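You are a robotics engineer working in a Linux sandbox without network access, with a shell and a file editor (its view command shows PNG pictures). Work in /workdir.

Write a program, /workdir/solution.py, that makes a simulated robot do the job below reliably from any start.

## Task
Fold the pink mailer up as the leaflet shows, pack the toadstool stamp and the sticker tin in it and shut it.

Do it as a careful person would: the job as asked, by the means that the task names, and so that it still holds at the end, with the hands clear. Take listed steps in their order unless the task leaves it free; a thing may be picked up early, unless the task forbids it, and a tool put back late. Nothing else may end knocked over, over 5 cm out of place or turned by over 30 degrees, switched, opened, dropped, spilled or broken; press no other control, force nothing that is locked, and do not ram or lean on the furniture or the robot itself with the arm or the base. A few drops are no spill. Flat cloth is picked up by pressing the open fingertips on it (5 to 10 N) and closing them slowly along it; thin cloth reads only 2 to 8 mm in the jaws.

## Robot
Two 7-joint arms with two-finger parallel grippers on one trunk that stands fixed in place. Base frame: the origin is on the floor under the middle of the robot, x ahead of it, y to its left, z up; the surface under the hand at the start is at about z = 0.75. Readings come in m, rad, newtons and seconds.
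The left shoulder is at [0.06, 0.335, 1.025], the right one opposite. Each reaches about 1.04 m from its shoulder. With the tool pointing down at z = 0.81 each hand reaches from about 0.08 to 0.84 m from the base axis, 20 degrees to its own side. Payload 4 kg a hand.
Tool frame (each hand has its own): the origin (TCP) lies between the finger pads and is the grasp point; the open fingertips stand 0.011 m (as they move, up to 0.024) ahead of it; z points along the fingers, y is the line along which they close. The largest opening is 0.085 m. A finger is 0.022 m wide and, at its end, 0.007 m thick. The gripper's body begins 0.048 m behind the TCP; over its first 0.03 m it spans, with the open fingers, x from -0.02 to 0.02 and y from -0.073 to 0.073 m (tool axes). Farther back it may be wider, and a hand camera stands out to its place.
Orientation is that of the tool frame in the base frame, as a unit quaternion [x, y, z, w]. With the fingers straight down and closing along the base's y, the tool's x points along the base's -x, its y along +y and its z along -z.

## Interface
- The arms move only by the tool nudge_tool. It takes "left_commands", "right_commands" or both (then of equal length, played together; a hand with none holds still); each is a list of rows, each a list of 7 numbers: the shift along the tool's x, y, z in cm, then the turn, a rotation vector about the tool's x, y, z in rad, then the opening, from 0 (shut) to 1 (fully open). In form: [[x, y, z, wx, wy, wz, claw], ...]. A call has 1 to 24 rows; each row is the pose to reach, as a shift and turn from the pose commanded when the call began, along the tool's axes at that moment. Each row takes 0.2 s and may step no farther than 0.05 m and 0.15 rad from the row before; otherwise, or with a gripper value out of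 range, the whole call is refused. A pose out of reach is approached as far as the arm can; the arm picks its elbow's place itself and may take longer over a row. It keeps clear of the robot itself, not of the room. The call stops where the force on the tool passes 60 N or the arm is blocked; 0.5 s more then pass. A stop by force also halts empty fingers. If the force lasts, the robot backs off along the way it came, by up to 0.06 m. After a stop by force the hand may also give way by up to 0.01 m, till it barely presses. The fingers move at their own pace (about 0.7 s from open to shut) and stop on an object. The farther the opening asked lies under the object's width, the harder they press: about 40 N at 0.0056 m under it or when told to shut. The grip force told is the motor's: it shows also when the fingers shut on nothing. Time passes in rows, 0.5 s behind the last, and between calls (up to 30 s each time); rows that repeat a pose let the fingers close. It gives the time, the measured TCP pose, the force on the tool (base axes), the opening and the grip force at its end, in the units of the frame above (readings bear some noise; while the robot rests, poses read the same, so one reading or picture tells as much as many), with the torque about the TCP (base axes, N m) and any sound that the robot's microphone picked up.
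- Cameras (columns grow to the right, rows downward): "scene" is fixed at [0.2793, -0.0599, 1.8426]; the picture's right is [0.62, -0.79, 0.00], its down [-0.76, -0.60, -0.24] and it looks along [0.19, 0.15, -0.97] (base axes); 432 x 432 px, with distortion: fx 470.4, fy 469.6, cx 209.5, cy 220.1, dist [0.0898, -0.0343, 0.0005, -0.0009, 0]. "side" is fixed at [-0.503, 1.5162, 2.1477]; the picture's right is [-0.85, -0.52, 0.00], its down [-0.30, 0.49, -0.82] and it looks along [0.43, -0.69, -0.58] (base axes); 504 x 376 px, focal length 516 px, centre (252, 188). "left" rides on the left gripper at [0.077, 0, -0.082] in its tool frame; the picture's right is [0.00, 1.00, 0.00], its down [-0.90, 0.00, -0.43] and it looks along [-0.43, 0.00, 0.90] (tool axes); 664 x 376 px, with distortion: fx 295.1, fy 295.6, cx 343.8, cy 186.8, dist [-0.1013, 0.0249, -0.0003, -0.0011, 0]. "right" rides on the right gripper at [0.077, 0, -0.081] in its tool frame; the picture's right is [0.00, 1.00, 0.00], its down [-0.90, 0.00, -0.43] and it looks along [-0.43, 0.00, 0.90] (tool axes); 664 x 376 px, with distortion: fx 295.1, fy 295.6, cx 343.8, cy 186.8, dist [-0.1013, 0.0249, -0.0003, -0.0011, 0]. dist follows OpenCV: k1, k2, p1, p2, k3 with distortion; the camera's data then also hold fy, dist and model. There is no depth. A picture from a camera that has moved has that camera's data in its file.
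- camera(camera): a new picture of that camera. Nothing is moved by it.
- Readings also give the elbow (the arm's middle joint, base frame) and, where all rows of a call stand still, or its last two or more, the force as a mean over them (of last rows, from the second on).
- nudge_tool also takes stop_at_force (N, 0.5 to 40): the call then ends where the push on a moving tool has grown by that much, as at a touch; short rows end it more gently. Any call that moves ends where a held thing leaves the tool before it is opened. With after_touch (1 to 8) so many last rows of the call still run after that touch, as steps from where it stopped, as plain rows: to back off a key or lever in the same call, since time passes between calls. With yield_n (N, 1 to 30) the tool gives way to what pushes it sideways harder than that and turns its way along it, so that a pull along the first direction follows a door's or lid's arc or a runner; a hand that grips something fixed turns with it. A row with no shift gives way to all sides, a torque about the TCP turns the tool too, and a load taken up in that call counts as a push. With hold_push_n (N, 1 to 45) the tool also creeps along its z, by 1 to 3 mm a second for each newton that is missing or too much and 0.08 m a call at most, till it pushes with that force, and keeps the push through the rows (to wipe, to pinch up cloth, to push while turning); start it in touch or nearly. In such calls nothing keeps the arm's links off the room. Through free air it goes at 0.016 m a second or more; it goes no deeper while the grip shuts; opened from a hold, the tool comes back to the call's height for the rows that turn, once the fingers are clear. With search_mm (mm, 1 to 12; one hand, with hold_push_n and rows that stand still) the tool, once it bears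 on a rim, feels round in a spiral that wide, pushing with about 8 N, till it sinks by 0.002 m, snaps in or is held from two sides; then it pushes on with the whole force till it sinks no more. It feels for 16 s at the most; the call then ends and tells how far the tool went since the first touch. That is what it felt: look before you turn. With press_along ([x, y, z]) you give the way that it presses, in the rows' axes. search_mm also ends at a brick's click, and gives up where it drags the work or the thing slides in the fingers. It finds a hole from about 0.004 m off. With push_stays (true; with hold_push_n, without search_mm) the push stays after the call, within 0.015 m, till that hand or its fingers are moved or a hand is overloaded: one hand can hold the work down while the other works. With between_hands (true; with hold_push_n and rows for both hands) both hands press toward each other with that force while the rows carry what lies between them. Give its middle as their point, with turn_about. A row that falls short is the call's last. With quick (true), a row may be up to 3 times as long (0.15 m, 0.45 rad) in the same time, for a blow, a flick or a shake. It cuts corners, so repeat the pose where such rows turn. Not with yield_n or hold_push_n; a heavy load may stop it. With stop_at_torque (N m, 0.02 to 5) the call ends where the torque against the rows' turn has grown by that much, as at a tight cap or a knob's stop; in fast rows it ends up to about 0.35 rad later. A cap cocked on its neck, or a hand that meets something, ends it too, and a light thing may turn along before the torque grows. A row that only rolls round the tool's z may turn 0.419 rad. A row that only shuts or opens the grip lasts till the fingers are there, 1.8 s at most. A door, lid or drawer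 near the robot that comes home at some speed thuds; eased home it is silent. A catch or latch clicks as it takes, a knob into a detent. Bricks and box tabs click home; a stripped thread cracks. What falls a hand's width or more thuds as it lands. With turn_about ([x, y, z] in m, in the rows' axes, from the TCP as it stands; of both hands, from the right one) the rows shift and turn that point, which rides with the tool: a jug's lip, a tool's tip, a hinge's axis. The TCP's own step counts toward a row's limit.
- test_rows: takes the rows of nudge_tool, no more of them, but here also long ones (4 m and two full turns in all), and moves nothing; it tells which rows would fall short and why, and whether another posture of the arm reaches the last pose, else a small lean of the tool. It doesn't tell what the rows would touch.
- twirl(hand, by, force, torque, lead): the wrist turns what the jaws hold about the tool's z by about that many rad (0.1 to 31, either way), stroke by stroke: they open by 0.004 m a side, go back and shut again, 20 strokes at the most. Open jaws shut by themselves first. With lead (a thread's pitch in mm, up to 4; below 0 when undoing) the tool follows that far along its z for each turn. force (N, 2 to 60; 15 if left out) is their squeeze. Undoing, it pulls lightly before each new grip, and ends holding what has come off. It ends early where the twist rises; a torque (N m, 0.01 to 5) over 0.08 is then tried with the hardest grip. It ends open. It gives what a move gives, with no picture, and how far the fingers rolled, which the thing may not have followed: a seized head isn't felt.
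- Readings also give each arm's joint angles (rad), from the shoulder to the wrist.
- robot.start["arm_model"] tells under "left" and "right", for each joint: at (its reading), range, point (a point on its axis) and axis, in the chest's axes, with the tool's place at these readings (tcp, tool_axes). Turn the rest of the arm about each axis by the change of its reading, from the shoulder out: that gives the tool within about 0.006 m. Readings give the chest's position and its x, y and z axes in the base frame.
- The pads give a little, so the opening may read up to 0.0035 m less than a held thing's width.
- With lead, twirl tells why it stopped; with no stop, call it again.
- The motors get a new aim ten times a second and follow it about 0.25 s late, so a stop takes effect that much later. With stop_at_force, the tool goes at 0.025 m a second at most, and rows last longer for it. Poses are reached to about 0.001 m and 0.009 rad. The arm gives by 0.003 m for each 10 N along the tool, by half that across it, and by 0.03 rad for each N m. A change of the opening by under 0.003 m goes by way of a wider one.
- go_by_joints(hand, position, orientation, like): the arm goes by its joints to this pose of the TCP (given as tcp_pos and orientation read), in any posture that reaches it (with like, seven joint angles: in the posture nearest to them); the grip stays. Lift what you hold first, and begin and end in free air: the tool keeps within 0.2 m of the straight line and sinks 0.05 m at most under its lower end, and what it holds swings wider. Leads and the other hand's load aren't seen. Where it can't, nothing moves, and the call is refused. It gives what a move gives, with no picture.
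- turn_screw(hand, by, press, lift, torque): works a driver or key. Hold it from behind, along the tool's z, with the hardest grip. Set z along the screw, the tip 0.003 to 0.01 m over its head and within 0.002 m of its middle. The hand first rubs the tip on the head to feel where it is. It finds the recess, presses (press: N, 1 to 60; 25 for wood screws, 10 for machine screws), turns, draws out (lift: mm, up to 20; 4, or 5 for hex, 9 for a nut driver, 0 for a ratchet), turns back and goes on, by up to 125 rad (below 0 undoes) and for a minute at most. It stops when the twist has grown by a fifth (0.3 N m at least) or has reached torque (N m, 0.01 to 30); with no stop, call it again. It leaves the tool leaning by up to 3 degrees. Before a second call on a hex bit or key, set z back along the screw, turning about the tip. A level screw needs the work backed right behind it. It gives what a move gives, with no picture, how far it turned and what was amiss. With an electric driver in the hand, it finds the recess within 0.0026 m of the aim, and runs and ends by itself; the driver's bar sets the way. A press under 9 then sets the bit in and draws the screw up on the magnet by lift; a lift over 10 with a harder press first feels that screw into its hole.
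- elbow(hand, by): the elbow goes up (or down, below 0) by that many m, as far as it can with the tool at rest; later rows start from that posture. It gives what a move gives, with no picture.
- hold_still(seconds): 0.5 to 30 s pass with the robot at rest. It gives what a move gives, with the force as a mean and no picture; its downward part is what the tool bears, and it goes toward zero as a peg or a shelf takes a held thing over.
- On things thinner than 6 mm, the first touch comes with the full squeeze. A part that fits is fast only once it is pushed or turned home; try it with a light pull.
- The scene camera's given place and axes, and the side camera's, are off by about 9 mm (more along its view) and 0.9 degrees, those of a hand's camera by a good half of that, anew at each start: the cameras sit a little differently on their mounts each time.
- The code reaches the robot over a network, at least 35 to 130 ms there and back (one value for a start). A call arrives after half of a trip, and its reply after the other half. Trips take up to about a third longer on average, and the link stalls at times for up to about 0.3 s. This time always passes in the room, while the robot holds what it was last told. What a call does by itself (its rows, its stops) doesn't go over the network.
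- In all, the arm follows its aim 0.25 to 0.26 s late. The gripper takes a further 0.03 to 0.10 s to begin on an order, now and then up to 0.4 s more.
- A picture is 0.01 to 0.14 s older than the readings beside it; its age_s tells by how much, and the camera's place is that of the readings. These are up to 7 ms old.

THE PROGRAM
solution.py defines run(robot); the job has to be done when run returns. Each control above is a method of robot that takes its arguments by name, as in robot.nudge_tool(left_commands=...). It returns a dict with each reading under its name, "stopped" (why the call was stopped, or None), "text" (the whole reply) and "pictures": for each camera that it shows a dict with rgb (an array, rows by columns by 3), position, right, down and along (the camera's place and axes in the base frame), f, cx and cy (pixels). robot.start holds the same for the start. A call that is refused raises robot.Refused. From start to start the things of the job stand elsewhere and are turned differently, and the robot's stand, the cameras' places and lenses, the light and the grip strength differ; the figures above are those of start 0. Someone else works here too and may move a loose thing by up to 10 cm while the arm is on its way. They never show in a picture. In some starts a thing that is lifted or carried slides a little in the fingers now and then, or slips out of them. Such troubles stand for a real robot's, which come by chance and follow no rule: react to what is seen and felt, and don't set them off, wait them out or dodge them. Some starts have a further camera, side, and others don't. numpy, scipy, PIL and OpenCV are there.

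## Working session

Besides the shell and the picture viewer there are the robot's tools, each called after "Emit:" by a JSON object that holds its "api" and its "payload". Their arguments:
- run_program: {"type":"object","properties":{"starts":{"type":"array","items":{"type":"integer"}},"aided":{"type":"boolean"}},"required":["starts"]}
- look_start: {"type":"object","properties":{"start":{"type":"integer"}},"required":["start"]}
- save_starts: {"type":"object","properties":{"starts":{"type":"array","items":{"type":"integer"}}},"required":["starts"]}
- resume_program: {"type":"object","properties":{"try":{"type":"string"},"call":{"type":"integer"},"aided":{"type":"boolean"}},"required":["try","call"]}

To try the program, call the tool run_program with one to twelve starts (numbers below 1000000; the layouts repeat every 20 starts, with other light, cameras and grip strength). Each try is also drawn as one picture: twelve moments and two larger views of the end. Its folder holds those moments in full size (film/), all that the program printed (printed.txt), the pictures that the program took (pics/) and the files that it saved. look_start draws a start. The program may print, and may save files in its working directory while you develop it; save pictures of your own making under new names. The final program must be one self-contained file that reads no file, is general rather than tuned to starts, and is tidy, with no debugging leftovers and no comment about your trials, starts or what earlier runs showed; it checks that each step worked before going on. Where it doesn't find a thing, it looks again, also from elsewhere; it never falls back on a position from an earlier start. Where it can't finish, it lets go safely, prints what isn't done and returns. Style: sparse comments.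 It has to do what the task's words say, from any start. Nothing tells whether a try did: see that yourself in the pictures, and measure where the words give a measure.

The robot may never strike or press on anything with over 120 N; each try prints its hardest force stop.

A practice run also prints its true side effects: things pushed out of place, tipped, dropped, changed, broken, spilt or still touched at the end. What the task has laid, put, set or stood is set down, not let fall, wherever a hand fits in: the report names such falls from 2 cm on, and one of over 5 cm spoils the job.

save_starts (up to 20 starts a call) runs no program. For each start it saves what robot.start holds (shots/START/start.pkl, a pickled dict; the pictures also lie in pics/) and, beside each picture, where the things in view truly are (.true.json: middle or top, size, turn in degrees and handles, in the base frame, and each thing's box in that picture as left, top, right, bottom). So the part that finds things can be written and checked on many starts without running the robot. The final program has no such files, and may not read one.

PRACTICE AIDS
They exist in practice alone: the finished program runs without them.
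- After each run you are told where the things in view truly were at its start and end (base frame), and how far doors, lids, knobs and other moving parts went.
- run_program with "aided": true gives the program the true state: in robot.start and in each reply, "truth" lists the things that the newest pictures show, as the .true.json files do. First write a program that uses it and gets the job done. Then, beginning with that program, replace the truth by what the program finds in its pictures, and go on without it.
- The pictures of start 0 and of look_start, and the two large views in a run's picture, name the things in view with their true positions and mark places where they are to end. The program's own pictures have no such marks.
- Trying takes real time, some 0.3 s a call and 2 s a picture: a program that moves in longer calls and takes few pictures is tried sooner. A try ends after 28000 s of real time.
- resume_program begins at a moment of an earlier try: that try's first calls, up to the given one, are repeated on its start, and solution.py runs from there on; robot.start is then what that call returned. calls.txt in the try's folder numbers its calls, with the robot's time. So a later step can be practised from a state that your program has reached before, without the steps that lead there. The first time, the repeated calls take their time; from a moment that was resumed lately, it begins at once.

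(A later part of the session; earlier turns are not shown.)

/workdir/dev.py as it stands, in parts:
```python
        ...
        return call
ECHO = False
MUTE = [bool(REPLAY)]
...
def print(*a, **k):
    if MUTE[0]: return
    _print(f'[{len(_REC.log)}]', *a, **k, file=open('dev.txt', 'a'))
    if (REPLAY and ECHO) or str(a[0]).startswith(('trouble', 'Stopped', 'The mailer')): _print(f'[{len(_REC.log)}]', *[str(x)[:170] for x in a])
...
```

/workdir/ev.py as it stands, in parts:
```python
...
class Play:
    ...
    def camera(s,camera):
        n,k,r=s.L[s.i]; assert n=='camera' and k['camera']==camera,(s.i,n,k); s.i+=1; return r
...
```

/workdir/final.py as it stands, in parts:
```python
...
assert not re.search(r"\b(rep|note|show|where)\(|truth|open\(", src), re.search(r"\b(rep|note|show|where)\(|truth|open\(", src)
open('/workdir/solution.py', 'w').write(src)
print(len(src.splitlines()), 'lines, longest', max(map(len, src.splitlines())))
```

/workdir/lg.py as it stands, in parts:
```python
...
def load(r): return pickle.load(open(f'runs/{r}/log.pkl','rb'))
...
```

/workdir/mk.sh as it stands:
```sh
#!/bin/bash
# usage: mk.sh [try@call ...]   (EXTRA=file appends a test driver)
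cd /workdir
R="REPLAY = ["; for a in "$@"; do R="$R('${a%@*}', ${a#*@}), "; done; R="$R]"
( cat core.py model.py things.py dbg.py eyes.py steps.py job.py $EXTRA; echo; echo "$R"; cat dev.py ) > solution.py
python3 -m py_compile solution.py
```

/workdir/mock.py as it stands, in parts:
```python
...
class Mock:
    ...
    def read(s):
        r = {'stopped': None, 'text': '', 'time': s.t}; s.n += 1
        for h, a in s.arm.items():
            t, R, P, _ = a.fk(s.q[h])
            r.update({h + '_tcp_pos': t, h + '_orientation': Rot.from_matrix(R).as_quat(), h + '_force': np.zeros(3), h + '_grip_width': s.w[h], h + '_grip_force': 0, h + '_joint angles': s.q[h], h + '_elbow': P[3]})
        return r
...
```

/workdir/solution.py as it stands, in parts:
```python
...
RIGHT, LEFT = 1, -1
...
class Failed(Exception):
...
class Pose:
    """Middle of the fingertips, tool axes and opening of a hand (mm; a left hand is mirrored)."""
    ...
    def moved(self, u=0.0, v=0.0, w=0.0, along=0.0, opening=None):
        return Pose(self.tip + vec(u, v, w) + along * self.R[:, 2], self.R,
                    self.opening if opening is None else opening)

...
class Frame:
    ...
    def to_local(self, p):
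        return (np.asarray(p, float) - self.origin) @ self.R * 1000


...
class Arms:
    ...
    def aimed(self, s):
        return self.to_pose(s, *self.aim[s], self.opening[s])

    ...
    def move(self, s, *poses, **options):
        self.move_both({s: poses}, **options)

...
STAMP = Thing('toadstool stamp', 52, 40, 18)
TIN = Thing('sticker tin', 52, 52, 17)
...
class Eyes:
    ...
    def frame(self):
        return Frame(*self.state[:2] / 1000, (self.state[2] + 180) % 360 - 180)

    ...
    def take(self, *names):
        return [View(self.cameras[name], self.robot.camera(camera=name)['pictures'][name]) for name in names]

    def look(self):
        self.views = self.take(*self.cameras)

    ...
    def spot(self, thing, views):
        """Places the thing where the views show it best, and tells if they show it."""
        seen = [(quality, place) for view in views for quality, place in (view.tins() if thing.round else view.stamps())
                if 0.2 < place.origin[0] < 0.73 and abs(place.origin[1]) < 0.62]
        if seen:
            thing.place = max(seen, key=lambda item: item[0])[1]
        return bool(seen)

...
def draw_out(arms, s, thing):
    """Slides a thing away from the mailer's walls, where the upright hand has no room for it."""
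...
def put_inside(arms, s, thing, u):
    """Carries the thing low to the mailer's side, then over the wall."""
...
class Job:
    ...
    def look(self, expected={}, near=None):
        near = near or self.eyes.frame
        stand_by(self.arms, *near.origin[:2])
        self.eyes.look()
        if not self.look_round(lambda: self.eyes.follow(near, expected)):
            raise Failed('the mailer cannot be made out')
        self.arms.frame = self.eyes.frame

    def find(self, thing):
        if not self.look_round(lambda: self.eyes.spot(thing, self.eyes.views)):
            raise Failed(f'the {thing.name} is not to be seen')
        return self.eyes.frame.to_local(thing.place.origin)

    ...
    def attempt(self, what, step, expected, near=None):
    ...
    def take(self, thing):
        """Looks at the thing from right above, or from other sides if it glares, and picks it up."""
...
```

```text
truly, parts that move: pink mailer right outer wall turns from 90 (shut) to 0 (open) degrees: -0 at the start, -0.1 to 90.4 on the way, 89.5 at the end; pink mailer right wall top turns from 90 (shut) to 0 (open) degrees: 0 at the start, -0.8 to 98.9 on the way, 90.7 at the end; pink mailer right back ear turns from 90 (shut) to 0 (open) degrees: 0 at the start, -35 to 166.7 on the way, 89.5 at the end; pink mailer right inner wall turns from 90 (shut) to 0 (open) degrees: 0 at the start, 0 to 99.6 on the way, 88.6 at the end; pink mailer right front ear turns from 90 (shut) to 0 (open) degrees: -0 at the start, -35.8 to 170.1 on the way, 89.4 at the end; pink mailer right lid wing turns from 90 (shut) to 0 (open) degrees: 0 at the start, 0 to 172 on the way, 90.8 at the end; pink mailer back wall turns from 90 (shut) to 0 (open) degrees: -0 at the start, -0 to 151.3 on the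 way, 89.1 at the end; pink mailer front wall turns from 90 (shut) to 0 (open) degrees: 0 at the start, 0 to 151.9 on the way, 85.7 at the end
The mailer is folded, packed and shut.

start 120: the program ran to its end; ended at 785 s after 424 calls; force stops 0; side effects: none; picture: runs/056_start120/film.png
truly, at the start (base frame, m): pink mailer middle [0.506, -0.005, 0.751], turned -128.0 degrees; toadstool stamp middle [0.492, 0.348, 0.759], turned -169.0 degrees; pink mailer inside top [0.509, -0.007, 0.753], turned -128.0 degrees; sticker tin middle [0.42, -0.338, 0.758], turned -7.0 degrees; pink mailer right back ear middle [0.503, -0.14, 0.751], turned to 0.0 degrees (shut 90.0, open 0.0); pink mailer right lid wing middle [0.575, -0.184, 0.751], turned to 0.0 degrees (shut 90.0, open 0.0); pink mailer right wall top middle [0.412, -0.124, 0.751], turned to 0.0 degrees (shut 90.0, open 0.0); pink mailer right inner wall middle [0.393, -0.149, 0.751], turned to 0.0 degrees (shut 90.0, open 0.0); pink mailer right outer wall middle [0.433, -0.098, 0.751], turned to -0.0 degrees (shut 90.0, open 0.0); pink mailer back wall middle [0.571, -0.056, 0.751], turned to -0.0 degrees (shut 90.0, open 0.0); pink mailer lid middle [0.635, -0.106, 0.751], turned to -0.0 degrees (shut 90.0, open 0.0); pink mailer tuck flap middle [0.696, -0.154, 0.751], turned to -0.0 degrees (shut 90.0, open 0.0); pink mailer right front ear middle [0.374, -0.04, 0.751], turned to -0.0 degrees (shut 90.0, open 0.0); pink mailer left front ear middle [0.508, 0.131, 0.751], turned to -0.0 degrees (shut 90.0, open 0.0); pink mailer front wall middle [0.44, 0.046, 0.751], turned to 0.0 degrees (shut 90.0, open 0.0); pink mailer left lid wing middle [0.696, -0.029, 0.751],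 turned to 0.0 degrees (shut 90.0, open 0.0)
truly, at the end (base frame, m): pink mailer middle [0.529, 0.072, 0.751], turned -88.0 degrees; toadstool stamp middle [0.526, 0.117, 0.762], turned 4.0 degrees; pink mailer inside top [0.533, 0.072, 0.753], turned -88.0 degrees; sticker tin middle [0.525, 0.055, 0.761], turned 54.0 degrees; pink mailer right wall top middle [0.532, -0.013, 0.811], turned to 90.4 degrees (shut 90.0, open 0.0); pink mailer left wall top middle [0.525, 0.157, 0.811], turned to 86.3 degrees (shut 90.0, open 0.0); pink mailer right outer wall middle [0.532, -0.016, 0.781], turned to 89.5 degrees (shut 90.0, open 0.0); pink mailer left outer wall middle [0.525, 0.161, 0.781], turned to 89.5 degrees (shut 90.0, open 0.0); pink mailer right lid wing middle [0.532, -0.005, 0.787], turned to 90.3 degrees (shut 90.0, open 0.0); pink mailer left lid wing middle [0.526, 0.149, 0.787], turned to 90.7 degrees (shut 90.0, open 0.0); pink mailer right inner wall middle [0.532, -0.009, 0.781], turned to 88.9 degrees (shut 90.0, open 0.0); pink mailer right front ear middle [0.5, -0.014, 0.781], turned to 89.4 degrees (shut 90.0, open 0.0); pink mailer left back ear middle [0.554, 0.158, 0.779], turned to 89.5 degrees (shut 90.0, open 0.0); pink mailer left inner wall middle [0.525, 0.153, 0.782], turned to 93.0 degrees (shut 90.0, open 0.0); pink mailer right back ear middle [0.562, -0.012, 0.779], turned to 89.5 degrees (shut 90.0, open 0.0); pink mailer left front ear middle [0.493, 0.156, 0.781], turned to 89.4 degrees (shut 90.0, open 0.0)
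truly, parts that move: pink mailer right back ear turns from 90 (shut) to 0 (open) degrees: 0 at the start, -33 to 163.5 on the way, 89.5 at the end; pink mailer right lid wing turns from 90 (shut) to 0 (open) degrees: 0 at the start, 0 to 172 on the way, 90.3 at the end; pink mailer right wall top turns from 90 (shut) to 0 (open) degrees: 0 at the start, -0.8 to 99.1 on the way, 90.4 at the end; pink mailer right inner wall turns from 90 (shut) to 0 (open) degrees: 0 at the start, 0 to 109.1 on the way, 88.9 at the end; pink mailer right outer wall turns from 90 (shut) to 0 (open) degrees: -0 at the start, -0 to 90.4 on the way, 89.5 at the end; pink mailer back wall turns from 90 (shut) to 0 (open) degrees: -0 at the start, -0 to 150.7 on the way, 91.3 at the end; pink mailer lid turns from 90 (shut) to 0 (open) degrees: -0 at the start, -5.7 to 90.4 on the way, 90.4 at the end; pink mailer tuck flap turns from 90 (shut) to 0 (open) degrees: -0 at the start, -0 to 102 on the way, 89 at the end
The mailer is folded, packed and shut.

start 121: the program ran to its end; ended at 772 s after 431 calls; force stops 0; side effects: none; picture: runs/056_start121/film.png
truly, at the start (base frame, m): pink mailer middle [0.538, 0.055, 0.751], turned 163.0 degrees; toadstool stamp middle [0.472, 0.282, 0.759], turned 106.0 degrees; pink mailer inside top [0.537, 0.051, 0.753], turned 163.0 degrees; sticker tin middle [0.496, -0.25, 0.758], turned 150.0 degrees; pink mailer right front ear middle [0.459, 0.165, 0.751], turned to -0.0 degrees (shut 90.0, open 0.0); pink mailer front wall middle [0.563, 0.134, 0.751], turned to 0.0 degrees (shut 90.0, open 0.0); pink mailer lid middle [0.49, -0.102, 0.751], turned to -0.0 degrees (shut 90.0, open 0.0); pink mailer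 tuck flap middle [0.467, -0.177, 0.751], turned to -0.0 degrees (shut 90.0, open 0.0); pink mailer right outer wall middle [0.426, 0.09, 0.751], turned to -0.0 degrees (shut 90.0, open 0.0); pink mailer right lid wing middle [0.396, -0.074, 0.751], turned to 0.0 degrees (shut 90.0, open 0.0); pink mailer right wall top middle [0.394, 0.099, 0.751], turned to 0.0 degrees (shut 90.0, open 0.0); pink mailer right inner wall middle [0.364, 0.109, 0.751], turned to 0.0 degrees (shut 90.0, open 0.0); pink mailer back wall middle [0.514, -0.025, 0.751], turned to -0.0 degrees (shut 90.0, open 0.0); pink mailer right back ear middle [0.411, 0.009, 0.751], turned to 0.0 degrees (shut 90.0, open 0.0); pink mailer left lid wing middle [0.584, -0.132, 0.751], turned to 0.0 degrees (shut 90.0, open 0.0); pink mailer left front ear middle [0.666, 0.101, 0.751], turned to -0.0 degrees (shut 90.0, open 0.0)
truly, at the end (base frame, m): pink mailer middle [0.529, 0.067, 0.751], turned -86.0 degrees; toadstool stamp middle [0.527, 0.112, 0.762], turned 5.0 degrees; pink mailer inside top [0.533, 0.067, 0.753], turned -86.0 degrees; sticker tin middle [0.528, 0.049, 0.761], turned -146.0 degrees; pink mailer left wall top middle [0.524, 0.152, 0.81], turned to 91.1 degrees (shut 90.0, open 0.0); pink mailer right wall top middle [0.535, -0.018, 0.811], turned to 88.1 degrees (shut 90.0, open 0.0); pink mailer left outer wall middle [0.524, 0.155, 0.781], turned to 89.5 degrees (shut 90.0, open 0.0); pink mailer left lid wing middle [0.525, 0.144, 0.788], turned to 90.6 degrees (shut 90.0, open 0.0); pink mailer right outer wall middle [0.535, -0.021, 0.781], turned to 89.5 degrees (shut 90.0, open 0.0); pink mailer left back ear middle [0.553, 0.154, 0.779], turned to 89.5 degrees (shut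 90.0, open 0.0); pink mailer right lid wing middle [0.535, -0.01, 0.788], turned to 90.6 degrees (shut 90.0, open 0.0); pink mailer left inner wall middle [0.524, 0.148, 0.781], turned to 88.2 degrees (shut 90.0, open 0.0); pink mailer right inner wall middle [0.535, -0.014, 0.782], turned to 91.2 degrees (shut 90.0, open 0.0); pink mailer right front ear middle [0.503, -0.02, 0.781], turned to 89.4 degrees (shut 90.0, open 0.0); pink mailer right back ear middle [0.564, -0.016, 0.779], turned to 89.5 degrees (shut 90.0, open 0.0); pink mailer left front ear middle [0.492, 0.15, 0.781], turned to 89.4 degrees (shut 90.0, open 0.0)
truly, parts that move: pink mailer right front ear turns from 90 (shut) to 0 (open) degrees: -0 at the start, -35 to 172 on the way, 89.4 at the end; pink mailer front wall turns from 90 (shut) to 0 (open) degrees: 0 at the start, 0 to 151.6 on the way, 86.6 at the end; pink mailer lid turns from 90 (shut) to 0 (open) degrees: -0 at the start, -6.1 to 89.9 on the way, 89.9 at the end; pink mailer tuck flap turns from 90 (shut) to 0 (open) degrees: -0 at the start, -0.3 to 103.7 on the way, 89.5 at the end; pink mailer right outer wall turns from 90 (shut) to 0 (open) degrees: -0 at the start, -0 to 90.4 on the way, 89.5 at the end; pink mailer right lid wing turns from 90 (shut) to 0 (open) degrees: 0 at the start, 0 to 172 on the way, 90.6 at the end; pink mailer right wall top turns from 90 (shut) to 0 (open) degrees: 0 at the start, -0.9 to 98.6 on the way, 88.1 at the end; pink mailer right inner wall turns from 90 (shut) to 0 (open) degrees: 0 at the start, 0 to 106.5 on the way, 91.2 at the end
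The mailer is folded, packed and shut.

start 122: the program ran to its end; ended at 833 s after 464 calls; force stops 0; side effects: none; picture: runs/056_start122/film.png
truly, at the start (base frame, m): pink mailer middle [0.409, 0.038, 0.751], turned -93.0 degrees; toadstool stamp middle [0.341, 0.289, 0.759], turned -164.0 degrees; pink mailer inside top [0.413, 0.038, 0.753], turned -93.0 degrees; sticker tin middle [0.55, -0.229, 0.758], turned -116.0 degrees; pink mailer right back ear middle [0.485, -0.074, 0.751], turned to 0.0 degrees (shut 90.0, open 0.0); pink mailer right lid wing middle [0.568, -0.068, 0.751], turned to 0.0 degrees (shut 90.0, open 0.0); pink mailer right inner wall middle [0.399, -0.145, 0.751], turned to 0.0 degrees (shut 90.0, open 0.0); pink mailer right wall top middle [0.401, -0.112, 0.751], turned to 0.0 degrees (shut 90.0, open 0.0); pink mailer right outer wall middle [0.403, -0.08, 0.751], turned to -0.0 degrees (shut 90.0, open 0.0); pink mailer left inner wall middle [0.418, 0.221, 0.751], turned to 0.0 degrees (shut 90.0, open 0.0); pink mailer left wall top middle [0.416, 0.189, 0.751], turned to 0.0 degrees (shut 90.0, open 0.0); pink mailer back wall middle [0.492, 0.034, 0.751], turned to -0.0 degrees (shut 90.0, open 0.0); pink mailer lid middle [0.573, 0.03, 0.751], turned to -0.0 degrees (shut 90.0, open 0.0); pink mailer left outer wall middle [0.415, 0.156, 0.751], turned to -0.0 degrees (shut 90.0, open 0.0); pink mailer left back ear middle [0.496, 0.142, 0.751], turned to 0.0 degrees (shut 90.0, open 0.0); pink mailer right front ear middle [0.322, -0.066, 0.751], turned to -0.0 degrees (shut 90.0, open 0.0)
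truly, at the end (base frame, m): pink mailer middle [0.527, 0.067, 0.751], turned -84.0 degrees; toadstool stamp middle [0.523, 0.115, 0.762], turned 8.0 degrees; pink mailer inside top [0.531, 0.068, 0.753], turned -84.0 degrees; sticker tin middle [0.525, 0.048, 0.761], turned -51.0 degrees; pink mailer right wall top middle [0.536, -0.018, 0.811], turned to 87.1 degrees (shut 90.0, open 0.0); pink mailer left wall top middle [0.518, 0.152, 0.811], turned to 90.5 degrees (shut 90.0, open 0.0); pink mailer right outer wall middle [0.536, -0.021, 0.781], turned to 89.5 degrees (shut 90.0, open 0.0); pink mailer right lid wing middle [0.535, -0.009, 0.787], turned to 90.2 degrees (shut 90.0, open 0.0); pink mailer left outer wall middle [0.518, 0.155, 0.781], turned to 89.5 degrees (shut 90.0, open 0.0); pink mailer right front ear middle [0.505, -0.021, 0.781], turned to 89.4 degrees (shut 90.0, open 0.0); pink mailer right inner wall middle [0.535, -0.014, 0.782], turned to 92.2 degrees (shut 90.0, open 0.0); pink mailer left back ear middle [0.548, 0.155, 0.779], turned to 89.5 degrees (shut 90.0, open 0.0); pink mailer left lid wing middle [0.52, 0.143, 0.787], turned to 90.9 degrees (shut 90.0, open 0.0); pink mailer right back ear middle [0.565, -0.015, 0.779], turned to 89.5 degrees (shut 90.0, open 0.0); pink mailer left inner wall middle [0.519, 0.148, 0.781], turned to 88.8 degrees (shut 90.0, open 0.0); pink mailer left front ear middle [0.487, 0.149, 0.781], turned to 89.4 degrees (shut 90.0, open 0.0)
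truly, parts that move: pink mailer right back ear turns from 90 (shut) to 0 (open) degrees: 0 at the start, -30.6 to 167.7 on the way, 89.5 at the end; pink mailer right lid wing turns from 90 (shut) to 0 (open) degrees: 0 at the start, 0 to 172 on the way, 90.2 at the end; pink mailer right inner wall turns from 90 (shut) to 0 (open) degrees: 0 at the start, 0 to 108 on the way, 92.2 at the end; pink mailer right wall top turns from 90 (shut) to 0 (open) degrees: 0 at the start, -0.8 to 99 on the way, 87.1 at the end; pink mailer right outer wall turns from 90 (shut) to 0 (open) degrees: -0 at the start, -0.1 to 90.4 on the way, 89.5 at the end; pink mailer left inner wall turns from 90 (shut) to 0 (open) degrees: 0 at the start, 0 to 109.1 on the way, 88.8 at the end; pink mailer left wall top turns from 90 (shut) to 0 (open) degrees: 0 at the start, -0.9 to 99.3 on the way, 90.5 at the end; pink mailer back wall turns from 90 (shut) to 0 (open) degrees: -0 at the start, -0 to 149.9 on the way, 91.3 at the end
The mailer is folded, packed and shut.

start 123: the program ran to its end; ended at 795 s after 457 calls; force stops 0; side effects: none; picture: runs/056_start123/film.png
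truly, at the start (base frame, m): pink mailer middle [0.386, -0.079, 0.751], turned -66.0 degrees; toadstool stamp middle [0.431, 0.216, 0.759], turned 71.0 degrees; pink mailer inside top [0.389, -0.078, 0.753], turned -66.0 degrees; sticker tin middle [0.538, -0.335, 0.758], turned -167.0 degrees; pink mailer left lid wing middle [0.496, 0.078, 0.751], turned to 0.0 degrees (shut 90.0, open 0.0); pink mailer right inner wall middle [0.461, -0.246, 0.751], turned to 0.0 degrees (shut 90.0, open 0.0); pink mailer right wall top middle [0.448, -0.217, 0.751], turned to 0.0 degrees (shut 90.0, open 0.0); pink mailer tuck flap middle [0.607, 0.02, 0.751], turned to -0.0 degrees (shut 90.0, open 0.0); pink mailer lid middle [0.536, -0.012, 0.751], turned to -0.0 degrees (shut 90.0, open 0.0); pink mailer right outer wall middle [0.434, -0.187, 0.751], turned to -0.0 degrees (shut 90.0, open 0.0); pink mailer left back ear middle [0.416, 0.053, 0.751], turned to 0.0 degrees (shut 90.0, open 0.0); pink mailer right back ear middle [0.505, -0.145, 0.751], turned to 0.0 degrees (shut 90.0, open 0.0); pink mailer right front ear middle [0.356, -0.212, 0.751], turned to -0.0 degrees (shut 90.0, open 0.0); pink mailer back wall middle [0.462, -0.045, 0.751], turned to -0.0 degrees (shut 90.0, open 0.0); pink mailer right lid wing middle [0.577, -0.101, 0.751], turned to 0.0 degrees (shut 90.0, open 0.0); pink mailer left outer wall middle [0.337, 0.028, 0.751], turned to -0.0 degrees (shut 90.0, open 0.0)
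truly, at the end (base frame, m): pink mailer middle [0.528, 0.063, 0.751], turned -86.0 degrees; toadstool stamp middle [0.526, 0.107, 0.762], turned 6.0 degrees; pink mailer inside top [0.532, 0.063, 0.753], turned -86.0 degrees; sticker tin middle [0.524, 0.044, 0.761], turned -102.0 degrees; pink mailer left wall top middle [0.522, 0.148, 0.811], turned to 90.3 degrees (shut 90.0, open 0.0); pink mailer right wall top middle [0.534, -0.022, 0.811], turned to 88.6 degrees (shut 90.0, open 0.0); pink mailer left outer wall middle [0.521, 0.151, 0.781], turned to 89.5 degrees (shut 90.0, open 0.0); pink mailer right outer wall middle [0.534, -0.026, 0.781], turned to 89.5 degrees (shut 90.0, open 0.0); pink mailer left lid wing middle [0.522, 0.139, 0.788], turned to 90.5 degrees (shut 90.0, open 0.0); pink mailer right lid wing middle [0.534, -0.014, 0.788], turned to 91.2 degrees (shut 90.0, open 0.0); pink mailer left back ear middle [0.551, 0.15, 0.779], turned to 89.5 degrees (shut 90.0, open 0.0); pink mailer right front ear middle [0.502, -0.025, 0.781], turned to 89.4 degrees (shut 90.0, open 0.0); pink mailer right inner wall middle [0.534, -0.019, 0.782], turned to 90.7 degrees (shut 90.0, open 0.0); pink mailer left inner wall middle [0.522, 0.144, 0.781], turned to 89.0 degrees (shut 90.0, open 0.0); pink mailer right back ear middle [0.563, -0.02, 0.779], turned to 89.5 degrees (shut 90.0, open 0.0); pink mailer left front ear middle [0.49, 0.145, 0.781], turned to 89.4 degrees (shut 90.0, open 0.0)
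truly, parts that move: pink mailer left lid wing turns from 90 (shut) to 0 (open) degrees: 0 at the start, 0 to 172 on the way, 90.5 at the end; pink mailer right inner wall turns from 90 (shut) to 0 (open) degrees: 0 at the start, 0 to 100.3 on the way, 90.7 at the end; pink mailer right wall top turns from 90 (shut) to 0 (open) degrees: 0 at the start, -0.8 to 98.8 on the way, 88.6 at the end; pink mailer tuck flap turns from 90 (shut) to 0 (open) degrees: -0 at the start, -0.5 to 102.1 on the way, 89.5 at the end; pink mailer lid turns from 90 (shut) to 0 (open) degrees: -0 at the start, -5.8 to 89.8 on the way, 89.8 at the end; pink mailer right outer wall turns from 90 (shut) to 0 (open) degrees: -0 at the start, -0.1 to 90.4 on the way, 89.5 at the end; pink mailer left back ear turns from 90 (shut) to 0 (open) degrees: 0 at the start, -38.4 to 163.9 on the way, 89.5 at the end; pink mailer right back ear turns from 90 (shut) to 0 (open) degrees: 0 at the start, -38.4 to 163.5 on the way, 89.5 at the end
trouble when trying to move the toadstool stamp out of the way: the toadstool stamp is not in the fingers
The mailer is folded, packed and shut.
```

```bash
cd /workdir; ls runs/056_start112/film; ls runs/056_start112/pics | tail -8; python3 - <<'E'
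from PIL import Image
print(Image.open('/workdir/runs/056_start112/film.png').size)
import glob
for f in sorted(glob.glob('/workdir/runs/056_start112/film/*'))[-3:]: print(f, Image.open(f).size)
E
```

```text
00_0s.png
01_108s.png
02_212s.png
03_365s.png
04_495s.png
05_554s.png
06_601s.png
07_652s.png
08_714s.png
09_768s.png
10_803s.png
11_843s.png
490_scene.json
490_scene.png
506_scene.json
506_scene.png
507_right.json
507_right.png
508_left.json
508_left.png
(1280, 1000)
/workdir/runs/056_start112/film/09_768s.png (640, 400)
/workdir/runs/056_start112/film/10_803s.png (640, 400)
/workdir/runs/056_start112/film/11_843s.png (640, 400)
```

View /workdir/runs/056_start112/film.png

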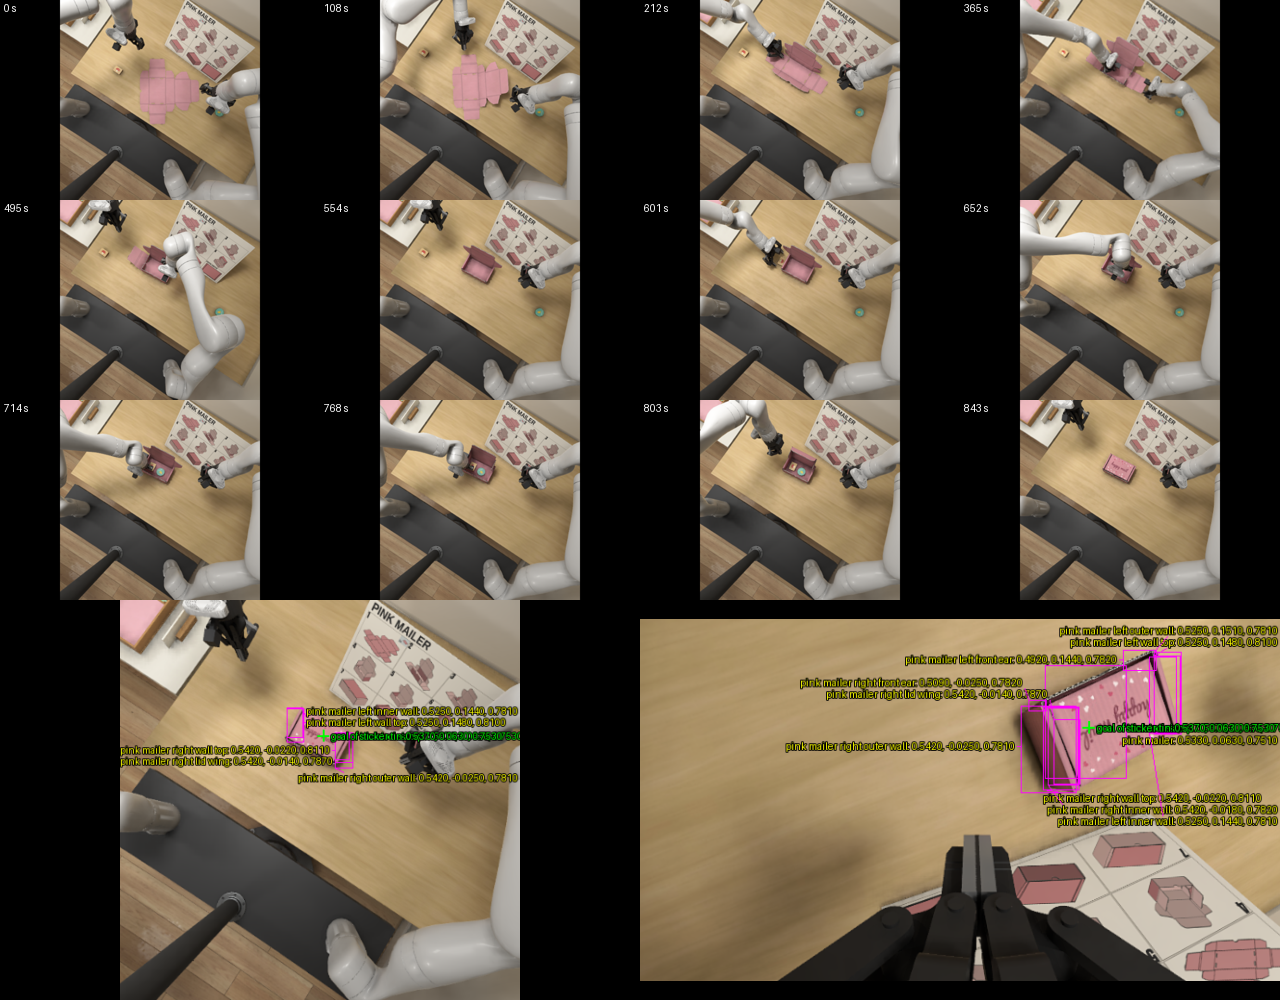

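```bash
cd /workdir && cat > ends.py <<'E'
import sys,glob,json,numpy as np,cv2
from PIL import Image, ImageDraw
tiles=[]
for d in sorted(glob.glob(f'runs/{sys.argv[1]}_start*')):
    row=[]
    for cam in ('left','right'):
        f=sorted(glob.glob(f'{d}/pics/*_{cam}.png'))[-1]
        im=np.array(Image.open(f).convert('RGB')); j=json.load(open(f[:-3]+'json'))
        c=np.array([j['right'],j['down'],j['along']])@(np.array([.527,.07,.79])-j['position'])
        x,y=int(c[0]/c[2]*j['f']+j['cx']),int(c[1]/c[2]*j['f']+j['cy'])
        p=np.pad(im,((120,120),(120,120),(0,0)))[y+15:y+225,x+15:x+225][::-1,::-1]
        row.append(p)
    t=Image.fromarray(np.hstack(row)); ImageDraw.Draw(t).text((3,3),d[5:],fill=(255,255,0)); tiles.append(np.array(t))
while len(tiles)%3: tiles.append(tiles[0]*0)
Image.fromarray(np.vstack([np.hstack(tiles[i:i+3]) for i in range(0,len(tiles),3)])).save('pics/ends.png')
E
python3 ends.py 056
```

```text
(no output)
```

View /workdir/pics/ends.png

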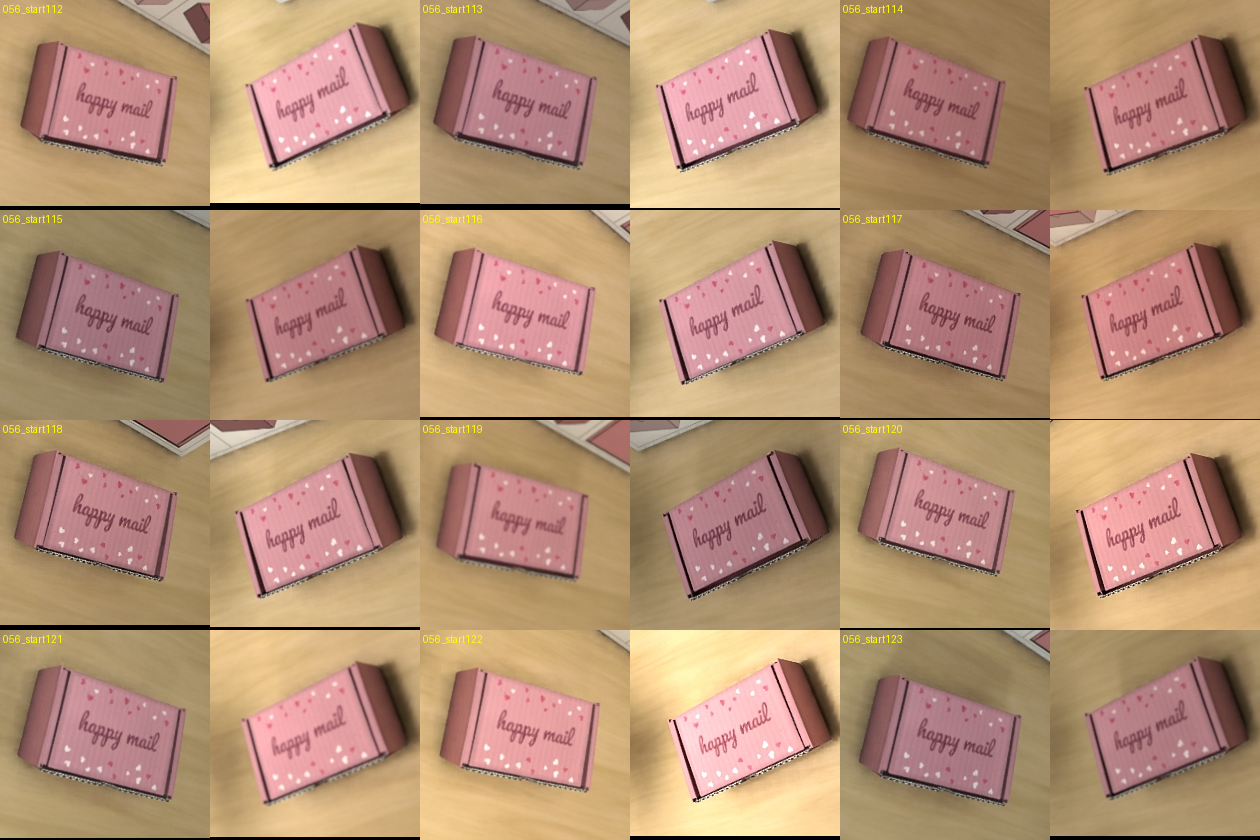

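```bash
cd /workdir && python3 - <<'E'
import glob,pickle,re
for d in sorted(glob.glob('runs/054_start*'))+['runs/055_start110']:
    L=pickle.load(open(d+'/log.pkl','rb'))['log']
    fw=[];cur=None
    for n,k,r in L:
        if not isinstance(r,str):
            for t in r.get('truth',[]):
                if t['name'].endswith('front wall'): cur=t['now']
        fw.append(cur)
    out=[]
    for line in open(d+'/dev.txt'):
        m=re.match(r'\[(\d+)\] (> fold the right ears|> lift the right outer|> lock the right|poke|> lock the left|> pack the st|> pack the toad|> shut|let|home|square|off)',line)
        if m and not (out and out[-1][0]==m[2]): out.append((m[2],fw[int(m[1])-1]))
    print(d[-3:],' '.join(f"{a.replace('> ','').replace('the ','')[:6]}:{b:.0f}" for a,b in out), 'end',fw[-1])
E
grep -h "square\|home" runs/054_start10[0-5]/dev.txt | cut -c1-130
```

```text
100 fold r:86 off:86 lift r:79 lock r:79 poke:88 lock r:87 lock l:87 pack s:87 off:87 shut:87 let:86 home:86 square:87 off:87 end 87.1
101 fold r:86 off:86 lift r:80 lock r:80 poke:89 lock r:86 lock l:86 pack s:86 off:86 shut:86 let:84 home:84 square:87 off:87 end 87.0
102 fold r:87 off:87 lift r:80 lock r:80 poke:89 lock r:87 lock l:87 pack s:87 off:87 shut:87 let:84 home:84 square:88 off:88 end 87.5
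103 fold r:86 off:86 lift r:81 lock r:81 poke:89 lock r:86 lock l:86 pack s:86 off:86 shut:86 let:86 home:86 square:87 off:87 end 86.7
104 fold r:86 off:86 lift r:82 lock r:82 poke:90 lock r:86 lock l:86 pack s:86 off:86 shut:86 let:84 home:84 square:88 off:88 end 88.0
105 fold r:85 off:85 lift r:80 lock r:80 poke:90 lock r:86 lock l:86 pack s:86 off:86 shut:86 let:84 home:84 square:86 off:86 end 85.9
106 fold r:86 off:86 lift r:79 lock r:79 poke:89 lock r:86 lock l:86 pack s:86 off:86 shut:86 let:86 home:86 square:86 off:86 end 86.5
107 fold r:86 off:86 lift r:80 lock r:80 poke:89 lock r:86 lock l:86 pack s:86 off:86 shut:86 let:84 home:84 square:85 off:85 end 84.6
108 fold r:86 off:86 lift r:80 lock r:80 poke:87 lock r:86 lock l:86 pack s:86 off:86 shut:86 let:84 home:84 square:86 off:86 end 86.1
109 fold r:86 off:86 lift r:81 lock r:81 poke:90 lock r:86 lock l:86 pack s:86 off:86 shut:86 let:84 home:84 square:88 off:88 end 87.7
110 fold r:86 off:86 lift r:80 lock r:78 poke:90 lock r:86 lock l:86 pack s:86 end 86.2
111 fold r:85 off:85 lift r:80 lock r:80 poke:90 lock r:86 lock l:86 pack s:86 off:86 shut:86 let:84 home:84 square:87 off:87 end 87.1
110 pack t:86 pack s:87 off:87 shut:87 let:84 home:84 square:88 off:88 end 87.8
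[421] home r [-24.2 -58.7  57.9] F [ 0.2 -0.5  1.7] 529,74 5 t0 fw=86 lbe=90 lfe=90 liw=91 llw=91 low=90 lwt=88 l=91 rfe=89 rlw=91
[422] square r [-23.8 -17.8  63.7] F [ 0.7 -4.2  0.3] 529,74 5 t0 bw=91 fw=87 lbe=90 lfe=90 liw=91 llw=91 low=90 lwt=88 l=91 rlw=9
[427] home r [-24.7 -60.3  59.9] F [-0.1  0.9  1.8] 529,72 7 t0 fw=84 lbe=90 lfe=90 liw=90 llw=91 low=90 lwt=90 l=89 rfe=89 rlw=89
[428] square r [-24.7 -18.8  63.4] F [ 1.3 -3.6  0.4] 529,72 7 t0 bw=91 fw=87 lbe=90 lfe=90 liw=90 llw=91 low=90 lwt=90 l=89 rlw=8
[442] home r [-24.2 -58.9  57.8] F [-0.3 -1.   2. ] 530,70 4 t0 fw=84 lbe=90 lfe=90 liw=90 llw=90 low=90 lwt=89 l=91 rfe=89 rlw=91
[443] square r [-24.  -17.3  63. ] F [ 0.3 -3.4 -0.6] 530,70 4 t0 bw=91 fw=88 lbe=90 lfe=90 liw=90 llw=90 low=90 lwt=89 l=91 rlw=9
[427] home r [-23.7 -58.2  58.6] F [-0.2 -0.4  1. ] 528,71 6 t0 fw=86 lbe=90 lfe=90 liw=88 llw=91 low=90 lwt=91 l=92 rfe=89 rlw=90
[428] square r [-24.  -17.8  63.6] F [ 1.7 -4.   0.6] 528,71 6 t0 bw=90 fw=87 lbe=90 lfe=90 liw=88 llw=91 low=90 lwt=91 l=92 rlw=9
[431] home r [-23.  -60.2  58.5] F [-0.7 -1.4  2.4] 529,72 6 t0 fw=84 lbe=90 lfe=90 liw=89 llw=91 low=90 lwt=90 l=90 rfe=89 rlw=91
[432] square r [-23.7 -17.5  63.2] F [ 0.2 -3.3  0.4] 529,72 6 t0 bw=91 fw=88 lbe=90 lfe=90 liw=89 llw=91 low=90 lwt=90 l=90 rlw=9
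[420] home r [-25.  -60.5  57.6] F [ 0.6 -0.6  1.8] 525,74 2 t0 fw=84 lbe=90 lfe=90 liw=92 llw=91 low=90 lwt=88 l=91 rfe=89 rlw=90
[421] square r [-23.5 -17.7  62.9] F [-0.  -3.7 -0.2] 525,74 2 t0 bw=91 fw=86 lbe=90 lfe=90 liw=92 llw=91 low=90 lwt=88 l=91 rlw=9
```

```bash
cd /workdir && cat > t16.py <<'E'

def _state(job, tag):
    r = job.robot.camera(camera='scene')
    print(tag, [(t['name'][:9], job.eyes.frame.to_local(t['centre']).round(0).tolist(), t.get('yaw'), t.get('tilt')) for t in r['truth'] if 'stamp' in t['name'] or 'tin' in t['name']])
def _pack(self):
    arms = self.arms
    self.loose = []
    self.find(STAMP)
    draw_out(arms, LEFT, STAMP)
    self.look()
    for thing, at in ((STAMP, 101), (TIN, 103)):
        self.find(thing)
        s = self.take(thing)
        held = arms.aimed(s)
        beside = Pose((180, -2, 16), (0, 0, 180), held.opening)
        over = Pose((at, 0, 82), (0, 0, 180), held.opening)
        arms.move(s, beside, beside.moved(w=66), over, step=20, rest=2)
        arms.move(s, over.moved(opening=thing.width + 6), rest=4)
        arms.move(s, over.moved(opening=thing.width + 6, w=80))
        self.look()
        _state(self, 'dropped')
        print('spot', self.eyes.spot(thing, self.eyes.views))
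    raise Failed('test over')
Job.pack = _pack
E
EXTRA=t16.py ./mk.sh 054_start110@338; sed -i 's/^ECHO = False/ECHO = True/' solution.py; python3 - <<'E'
import re
s=open('/workdir/solution.py').read()
# the replay must follow the recorded calls up to 338: keep the recorded pack until then
s=s.replace("Job.pack = _pack","""_old = Job.pack
def _both(self):
    self.loose = []
    self.find(STAMP)
    self.attempt('pack', lambda: put_inside(self.arms, self.take(STAMP), STAMP, -14), {})
    _pack(self)
Job.pack = _both""")
open('/workdir/solution.py','w').write(s)
E
```

```text
(no output)
```

Emit:
{"api": "resume_program", "payload": {"try": "054_start110", "call": 338, "aided": true}}

```text
start 110: the program ran to its end; ended at 756 s after 44 calls; force stops 0; side effects: gift stamp was dropped, not set down; gift tin was dropped, not set down; toadstool stamp was let fall 6 cm into its place; sticker tin was let fall 6 cm into its place; picture: runs/057_start110/film.png
truly, at the start (base frame, m): pink mailer middle [0.426, -0.073, 0.751], turned -62.0 degrees; toadstool stamp middle [0.423, 0.341, 0.759], turned -160.0 degrees; pink mailer inside top [0.43, -0.071, 0.753], turned -62.0 degrees; sticker tin middle [0.355, -0.299, 0.758], turned -161.0 degrees; pink mailer right inner wall middle [0.511, -0.235, 0.751], turned to 0.0 degrees (shut 90.0, open 0.0); pink mailer right wall top middle [0.496, -0.206, 0.751], turned to 0.0 degrees (shut 90.0, open 0.0); pink mailer right outer wall middle [0.481, -0.177, 0.751], turned to -0.0 degrees (shut 90.0, open 0.0); pink mailer right front ear middle [0.404, -0.207, 0.751], turned to -0.0 degrees (shut 90.0, open 0.0); pink mailer right back ear middle [0.549, -0.131, 0.751], turned to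 0.0 degrees (shut 90.0, open 0.0); pink mailer left back ear middle [0.448, 0.061, 0.751], turned to 0.0 degrees (shut 90.0, open 0.0); pink mailer left lid wing middle [0.526, 0.091, 0.751], turned to 0.0 degrees (shut 90.0, open 0.0); pink mailer left inner wall middle [0.341, 0.089, 0.751], turned to 0.0 degrees (shut 90.0, open 0.0); pink mailer left wall top middle [0.356, 0.061, 0.751], turned to 0.0 degrees (shut 90.0, open 0.0); pink mailer left outer wall middle [0.371, 0.032, 0.751], turned to -0.0 degrees (shut 90.0, open 0.0); pink mailer right lid wing middle [0.618, -0.083, 0.751], turned to 0.0 degrees (shut 90.0, open 0.0); pink mailer back wall middle [0.5, -0.034, 0.751], turned to -0.0 degrees (shut 90.0, open 0.0)
truly, at the end (base frame, m): pink mailer middle [0.524, 0.071, 0.751], turned -87.0 degrees; toadstool stamp middle [0.505, 0.246, 0.759], turned -176.0 degrees; pink mailer inside top [0.528, 0.071, 0.753], turned -87.0 degrees; sticker tin middle [0.53, -0.027, 0.776], turned -176.0 degrees; pink mailer left lid wing middle [0.576, 0.173, 0.863], turned to 0.0 degrees (shut 90.0, open 0.0); pink mailer right lid wing middle [0.587, -0.024, 0.863], turned to 0.0 degrees (shut 90.0, open 0.0); pink mailer tuck flap middle [0.583, 0.074, 0.94], turned to 1.1 degrees (shut 90.0, open 0.0); pink mailer left wall top middle [0.519, 0.156, 0.81], turned to 92.9 degrees (shut 90.0, open 0.0); pink mailer right wall top middle [0.529, -0.014, 0.811], turned to 87.4 degrees (shut 90.0, open 0.0); pink mailer left outer wall middle [0.519, 0.16, 0.781], turned to 89.5 degrees (shut 90.0, open 0.0); pink mailer left back ear middle [0.551, 0.158, 0.781], turned to 89.4 degrees (shut 90.0, open 0.0); pink mailer right outer wall middle [0.529, -0.017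, 0.781], turned to 89.5 degrees (shut 90.0, open 0.0); pink mailer left inner wall middle [0.52, 0.153, 0.781], turned to 86.4 degrees (shut 90.0, open 0.0); pink mailer lid middle [0.581, 0.074, 0.862], turned to 0.7 degrees (shut 90.0, open 0.0); pink mailer right inner wall middle [0.528, -0.01, 0.782], turned to 91.9 degrees (shut 90.0, open 0.0); pink mailer left front ear middle [0.488, 0.155, 0.781], turned to 89.4 degrees (shut 90.0, open 0.0)
truly, parts that move: pink mailer right inner wall turns from 90 (shut) to 0 (open) degrees: 0 at the start, 0 to 91.9 on the way, 91.9 at the end; pink mailer right wall top turns from 90 (shut) to 0 (open) degrees: 0 at the start, 0 to 87.4 on the way, 87.4 at the end; pink mailer right outer wall turns from 90 (shut) to 0 (open) degrees: -0 at the start, -0 to 89.5 on the way, 89.5 at the end; pink mailer right front ear turns from 90 (shut) to 0 (open) degrees: -0 at the start, -0 to 89.4 on the way, 89.4 at the end; pink mailer right back ear turns from 90 (shut) to 0 (open) degrees: 0 at the start, 0 to 89.4 on the way, 89.4 at the end; pink mailer left back ear turns from 90 (shut) to 0 (open) degrees: 0 at the start, 0 to 89.4 on the way, 89.4 at the end; pink mailer left lid wing turns from 90 (shut) to 0 (open) degrees: 0 at the start, 0 to 0 on the way, 0 at the end; pink mailer left inner wall turns from 90 (shut) to 0 (open) degrees: 0 at the start, 0 to 86.4 on the way, 86.4 at the end
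replay ('054_start110', 338) 4.5946207
[338] SEEN 525,70 3 wall-=87 wall+=87 ear+-=93 ear++=82 outer+=88 top+=92 inner+=94 ear--=92 ear-+=81 outer-=88 top-=93 inner-=93 0.999
[344] gripped 52.0 l [146.4  -0.7  10.9] F [0.3 0.  0.1] 524,71 3 t0 bw=88 fw=87 lbe=89 lfe=89 liw=86 low=90 lwt=93 riw=92 tf=1
[345] drawn l [251.  -20.4  10.3] F [0.2 0.6 0.7] 524,71 3 t0 bw=88 fw=87 lbe=89 lfe=89 liw=86 low=90 lwt=93 row=90 rwt=87 tf=1
[351] SEEN 523,70 3 wall-=87 wall+=87 ear+-=93 ear++=82 outer+=88 top+=92 inner+=94 ear--=92 ear-+=79 outer-=88 top-=93 inner-=92 0.999
[356] picked 39.9 l [247.2 -17.5   5.2] F [-0.1 -0.1  0.2] 524,71 3 t0 bw=88 fw=87 lbe=89 lfe=89 liw=86 low=90 lwt=93 rwt=87 tf=1
[366] SEEN 523,70 3 wall-=87 wall+=87 ear+-=93 ear++=82 outer+=88 top+=92 inner+=94 ear--=92 ear-+=78 outer-=88 top-=93 inner-=92 0.999
[367] dropped [('toadstool', [-177.0, -9.0, 9.0], -176.0, 180), ('sticker t', [449.0, -117.0, 8.0], -161.0, 0)]
[367] spot False
[372] picked 51.2 r [ 450.1 -115.2    8.3] F [ 0.4 -0.   0.1] 524,71 3 t0 bw=88 fw=87 liw=86 low=90 lwt=93 rfe=89 row=90 rwt=87 tf=1
[381] SEEN 523,71 3 wall-=87 wall+=87 ear+-=93 ear++=82 outer+=88 top+=92 inner+=93 ear--=92 ear-+=78 outer-=88 top-=93 inner-=92 0.999
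[382] dropped [('toadstool', [-176.0, -9.0, 9.0], -176.0, 180), ('sticker t', [98.0, 2.0, 26.0], -176.0, 90)]
[382] spot True
[382] Stopped: test over. Not done: pack the stamp and the tin, shut the lid.
END 524,71 3 t0 bw=88 fw=87 lbe=89 lfe=89 liw=86 low=90 lwt=93 rbe=89 rfe=89 riw=92 row=90 rwt=87 tf=1
```

```bash
cd /workdir && ls runs/057_start110/pics | tail -12; python3 - <<'E'
import pickle,numpy as np,cv2
from PIL import Image
L=pickle.load(open('runs/057_start110/log.pkl','rb'))['log']
P={}
for n,k,r in L[375:381]:
    if n=='camera': P.update(r['pictures'])
top=np.hstack([P['left']['rgb'],P['right']['rgb']])
def crop(p,pt,r,z):
    c=np.array([p['right'],p['down'],p['along']])@(np.array(pt)-p['position']); x,y=int(c[0]/c[2]*p['f']+p['cx']),int(c[1]/c[2]*p['f']+p['cy'])
    return cv2.resize(p['rgb'][y-r:y+r,x-r:x+r],(z,z),interpolation=cv2.INTER_CUBIC)
bot=np.hstack([crop(P['left'],[.505,.246,.76],45,332),crop(P['scene'],[.505,.246,.76],30,332),crop(P['right'],[.53,-.027,.776],45,332),crop(P['scene'],[.53,-.027,.776],30,332)])
Image.fromarray(np.vstack([top,bot])).save('pics/flip.png')
E
```

```text
414_scene.json
414_scene.png
416_right.json
416_right.png
426_scene.json
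426_scene.png
427_right.json
427_right.png
428_left.json
428_left.png
429_scene.json
429_scene.png
```

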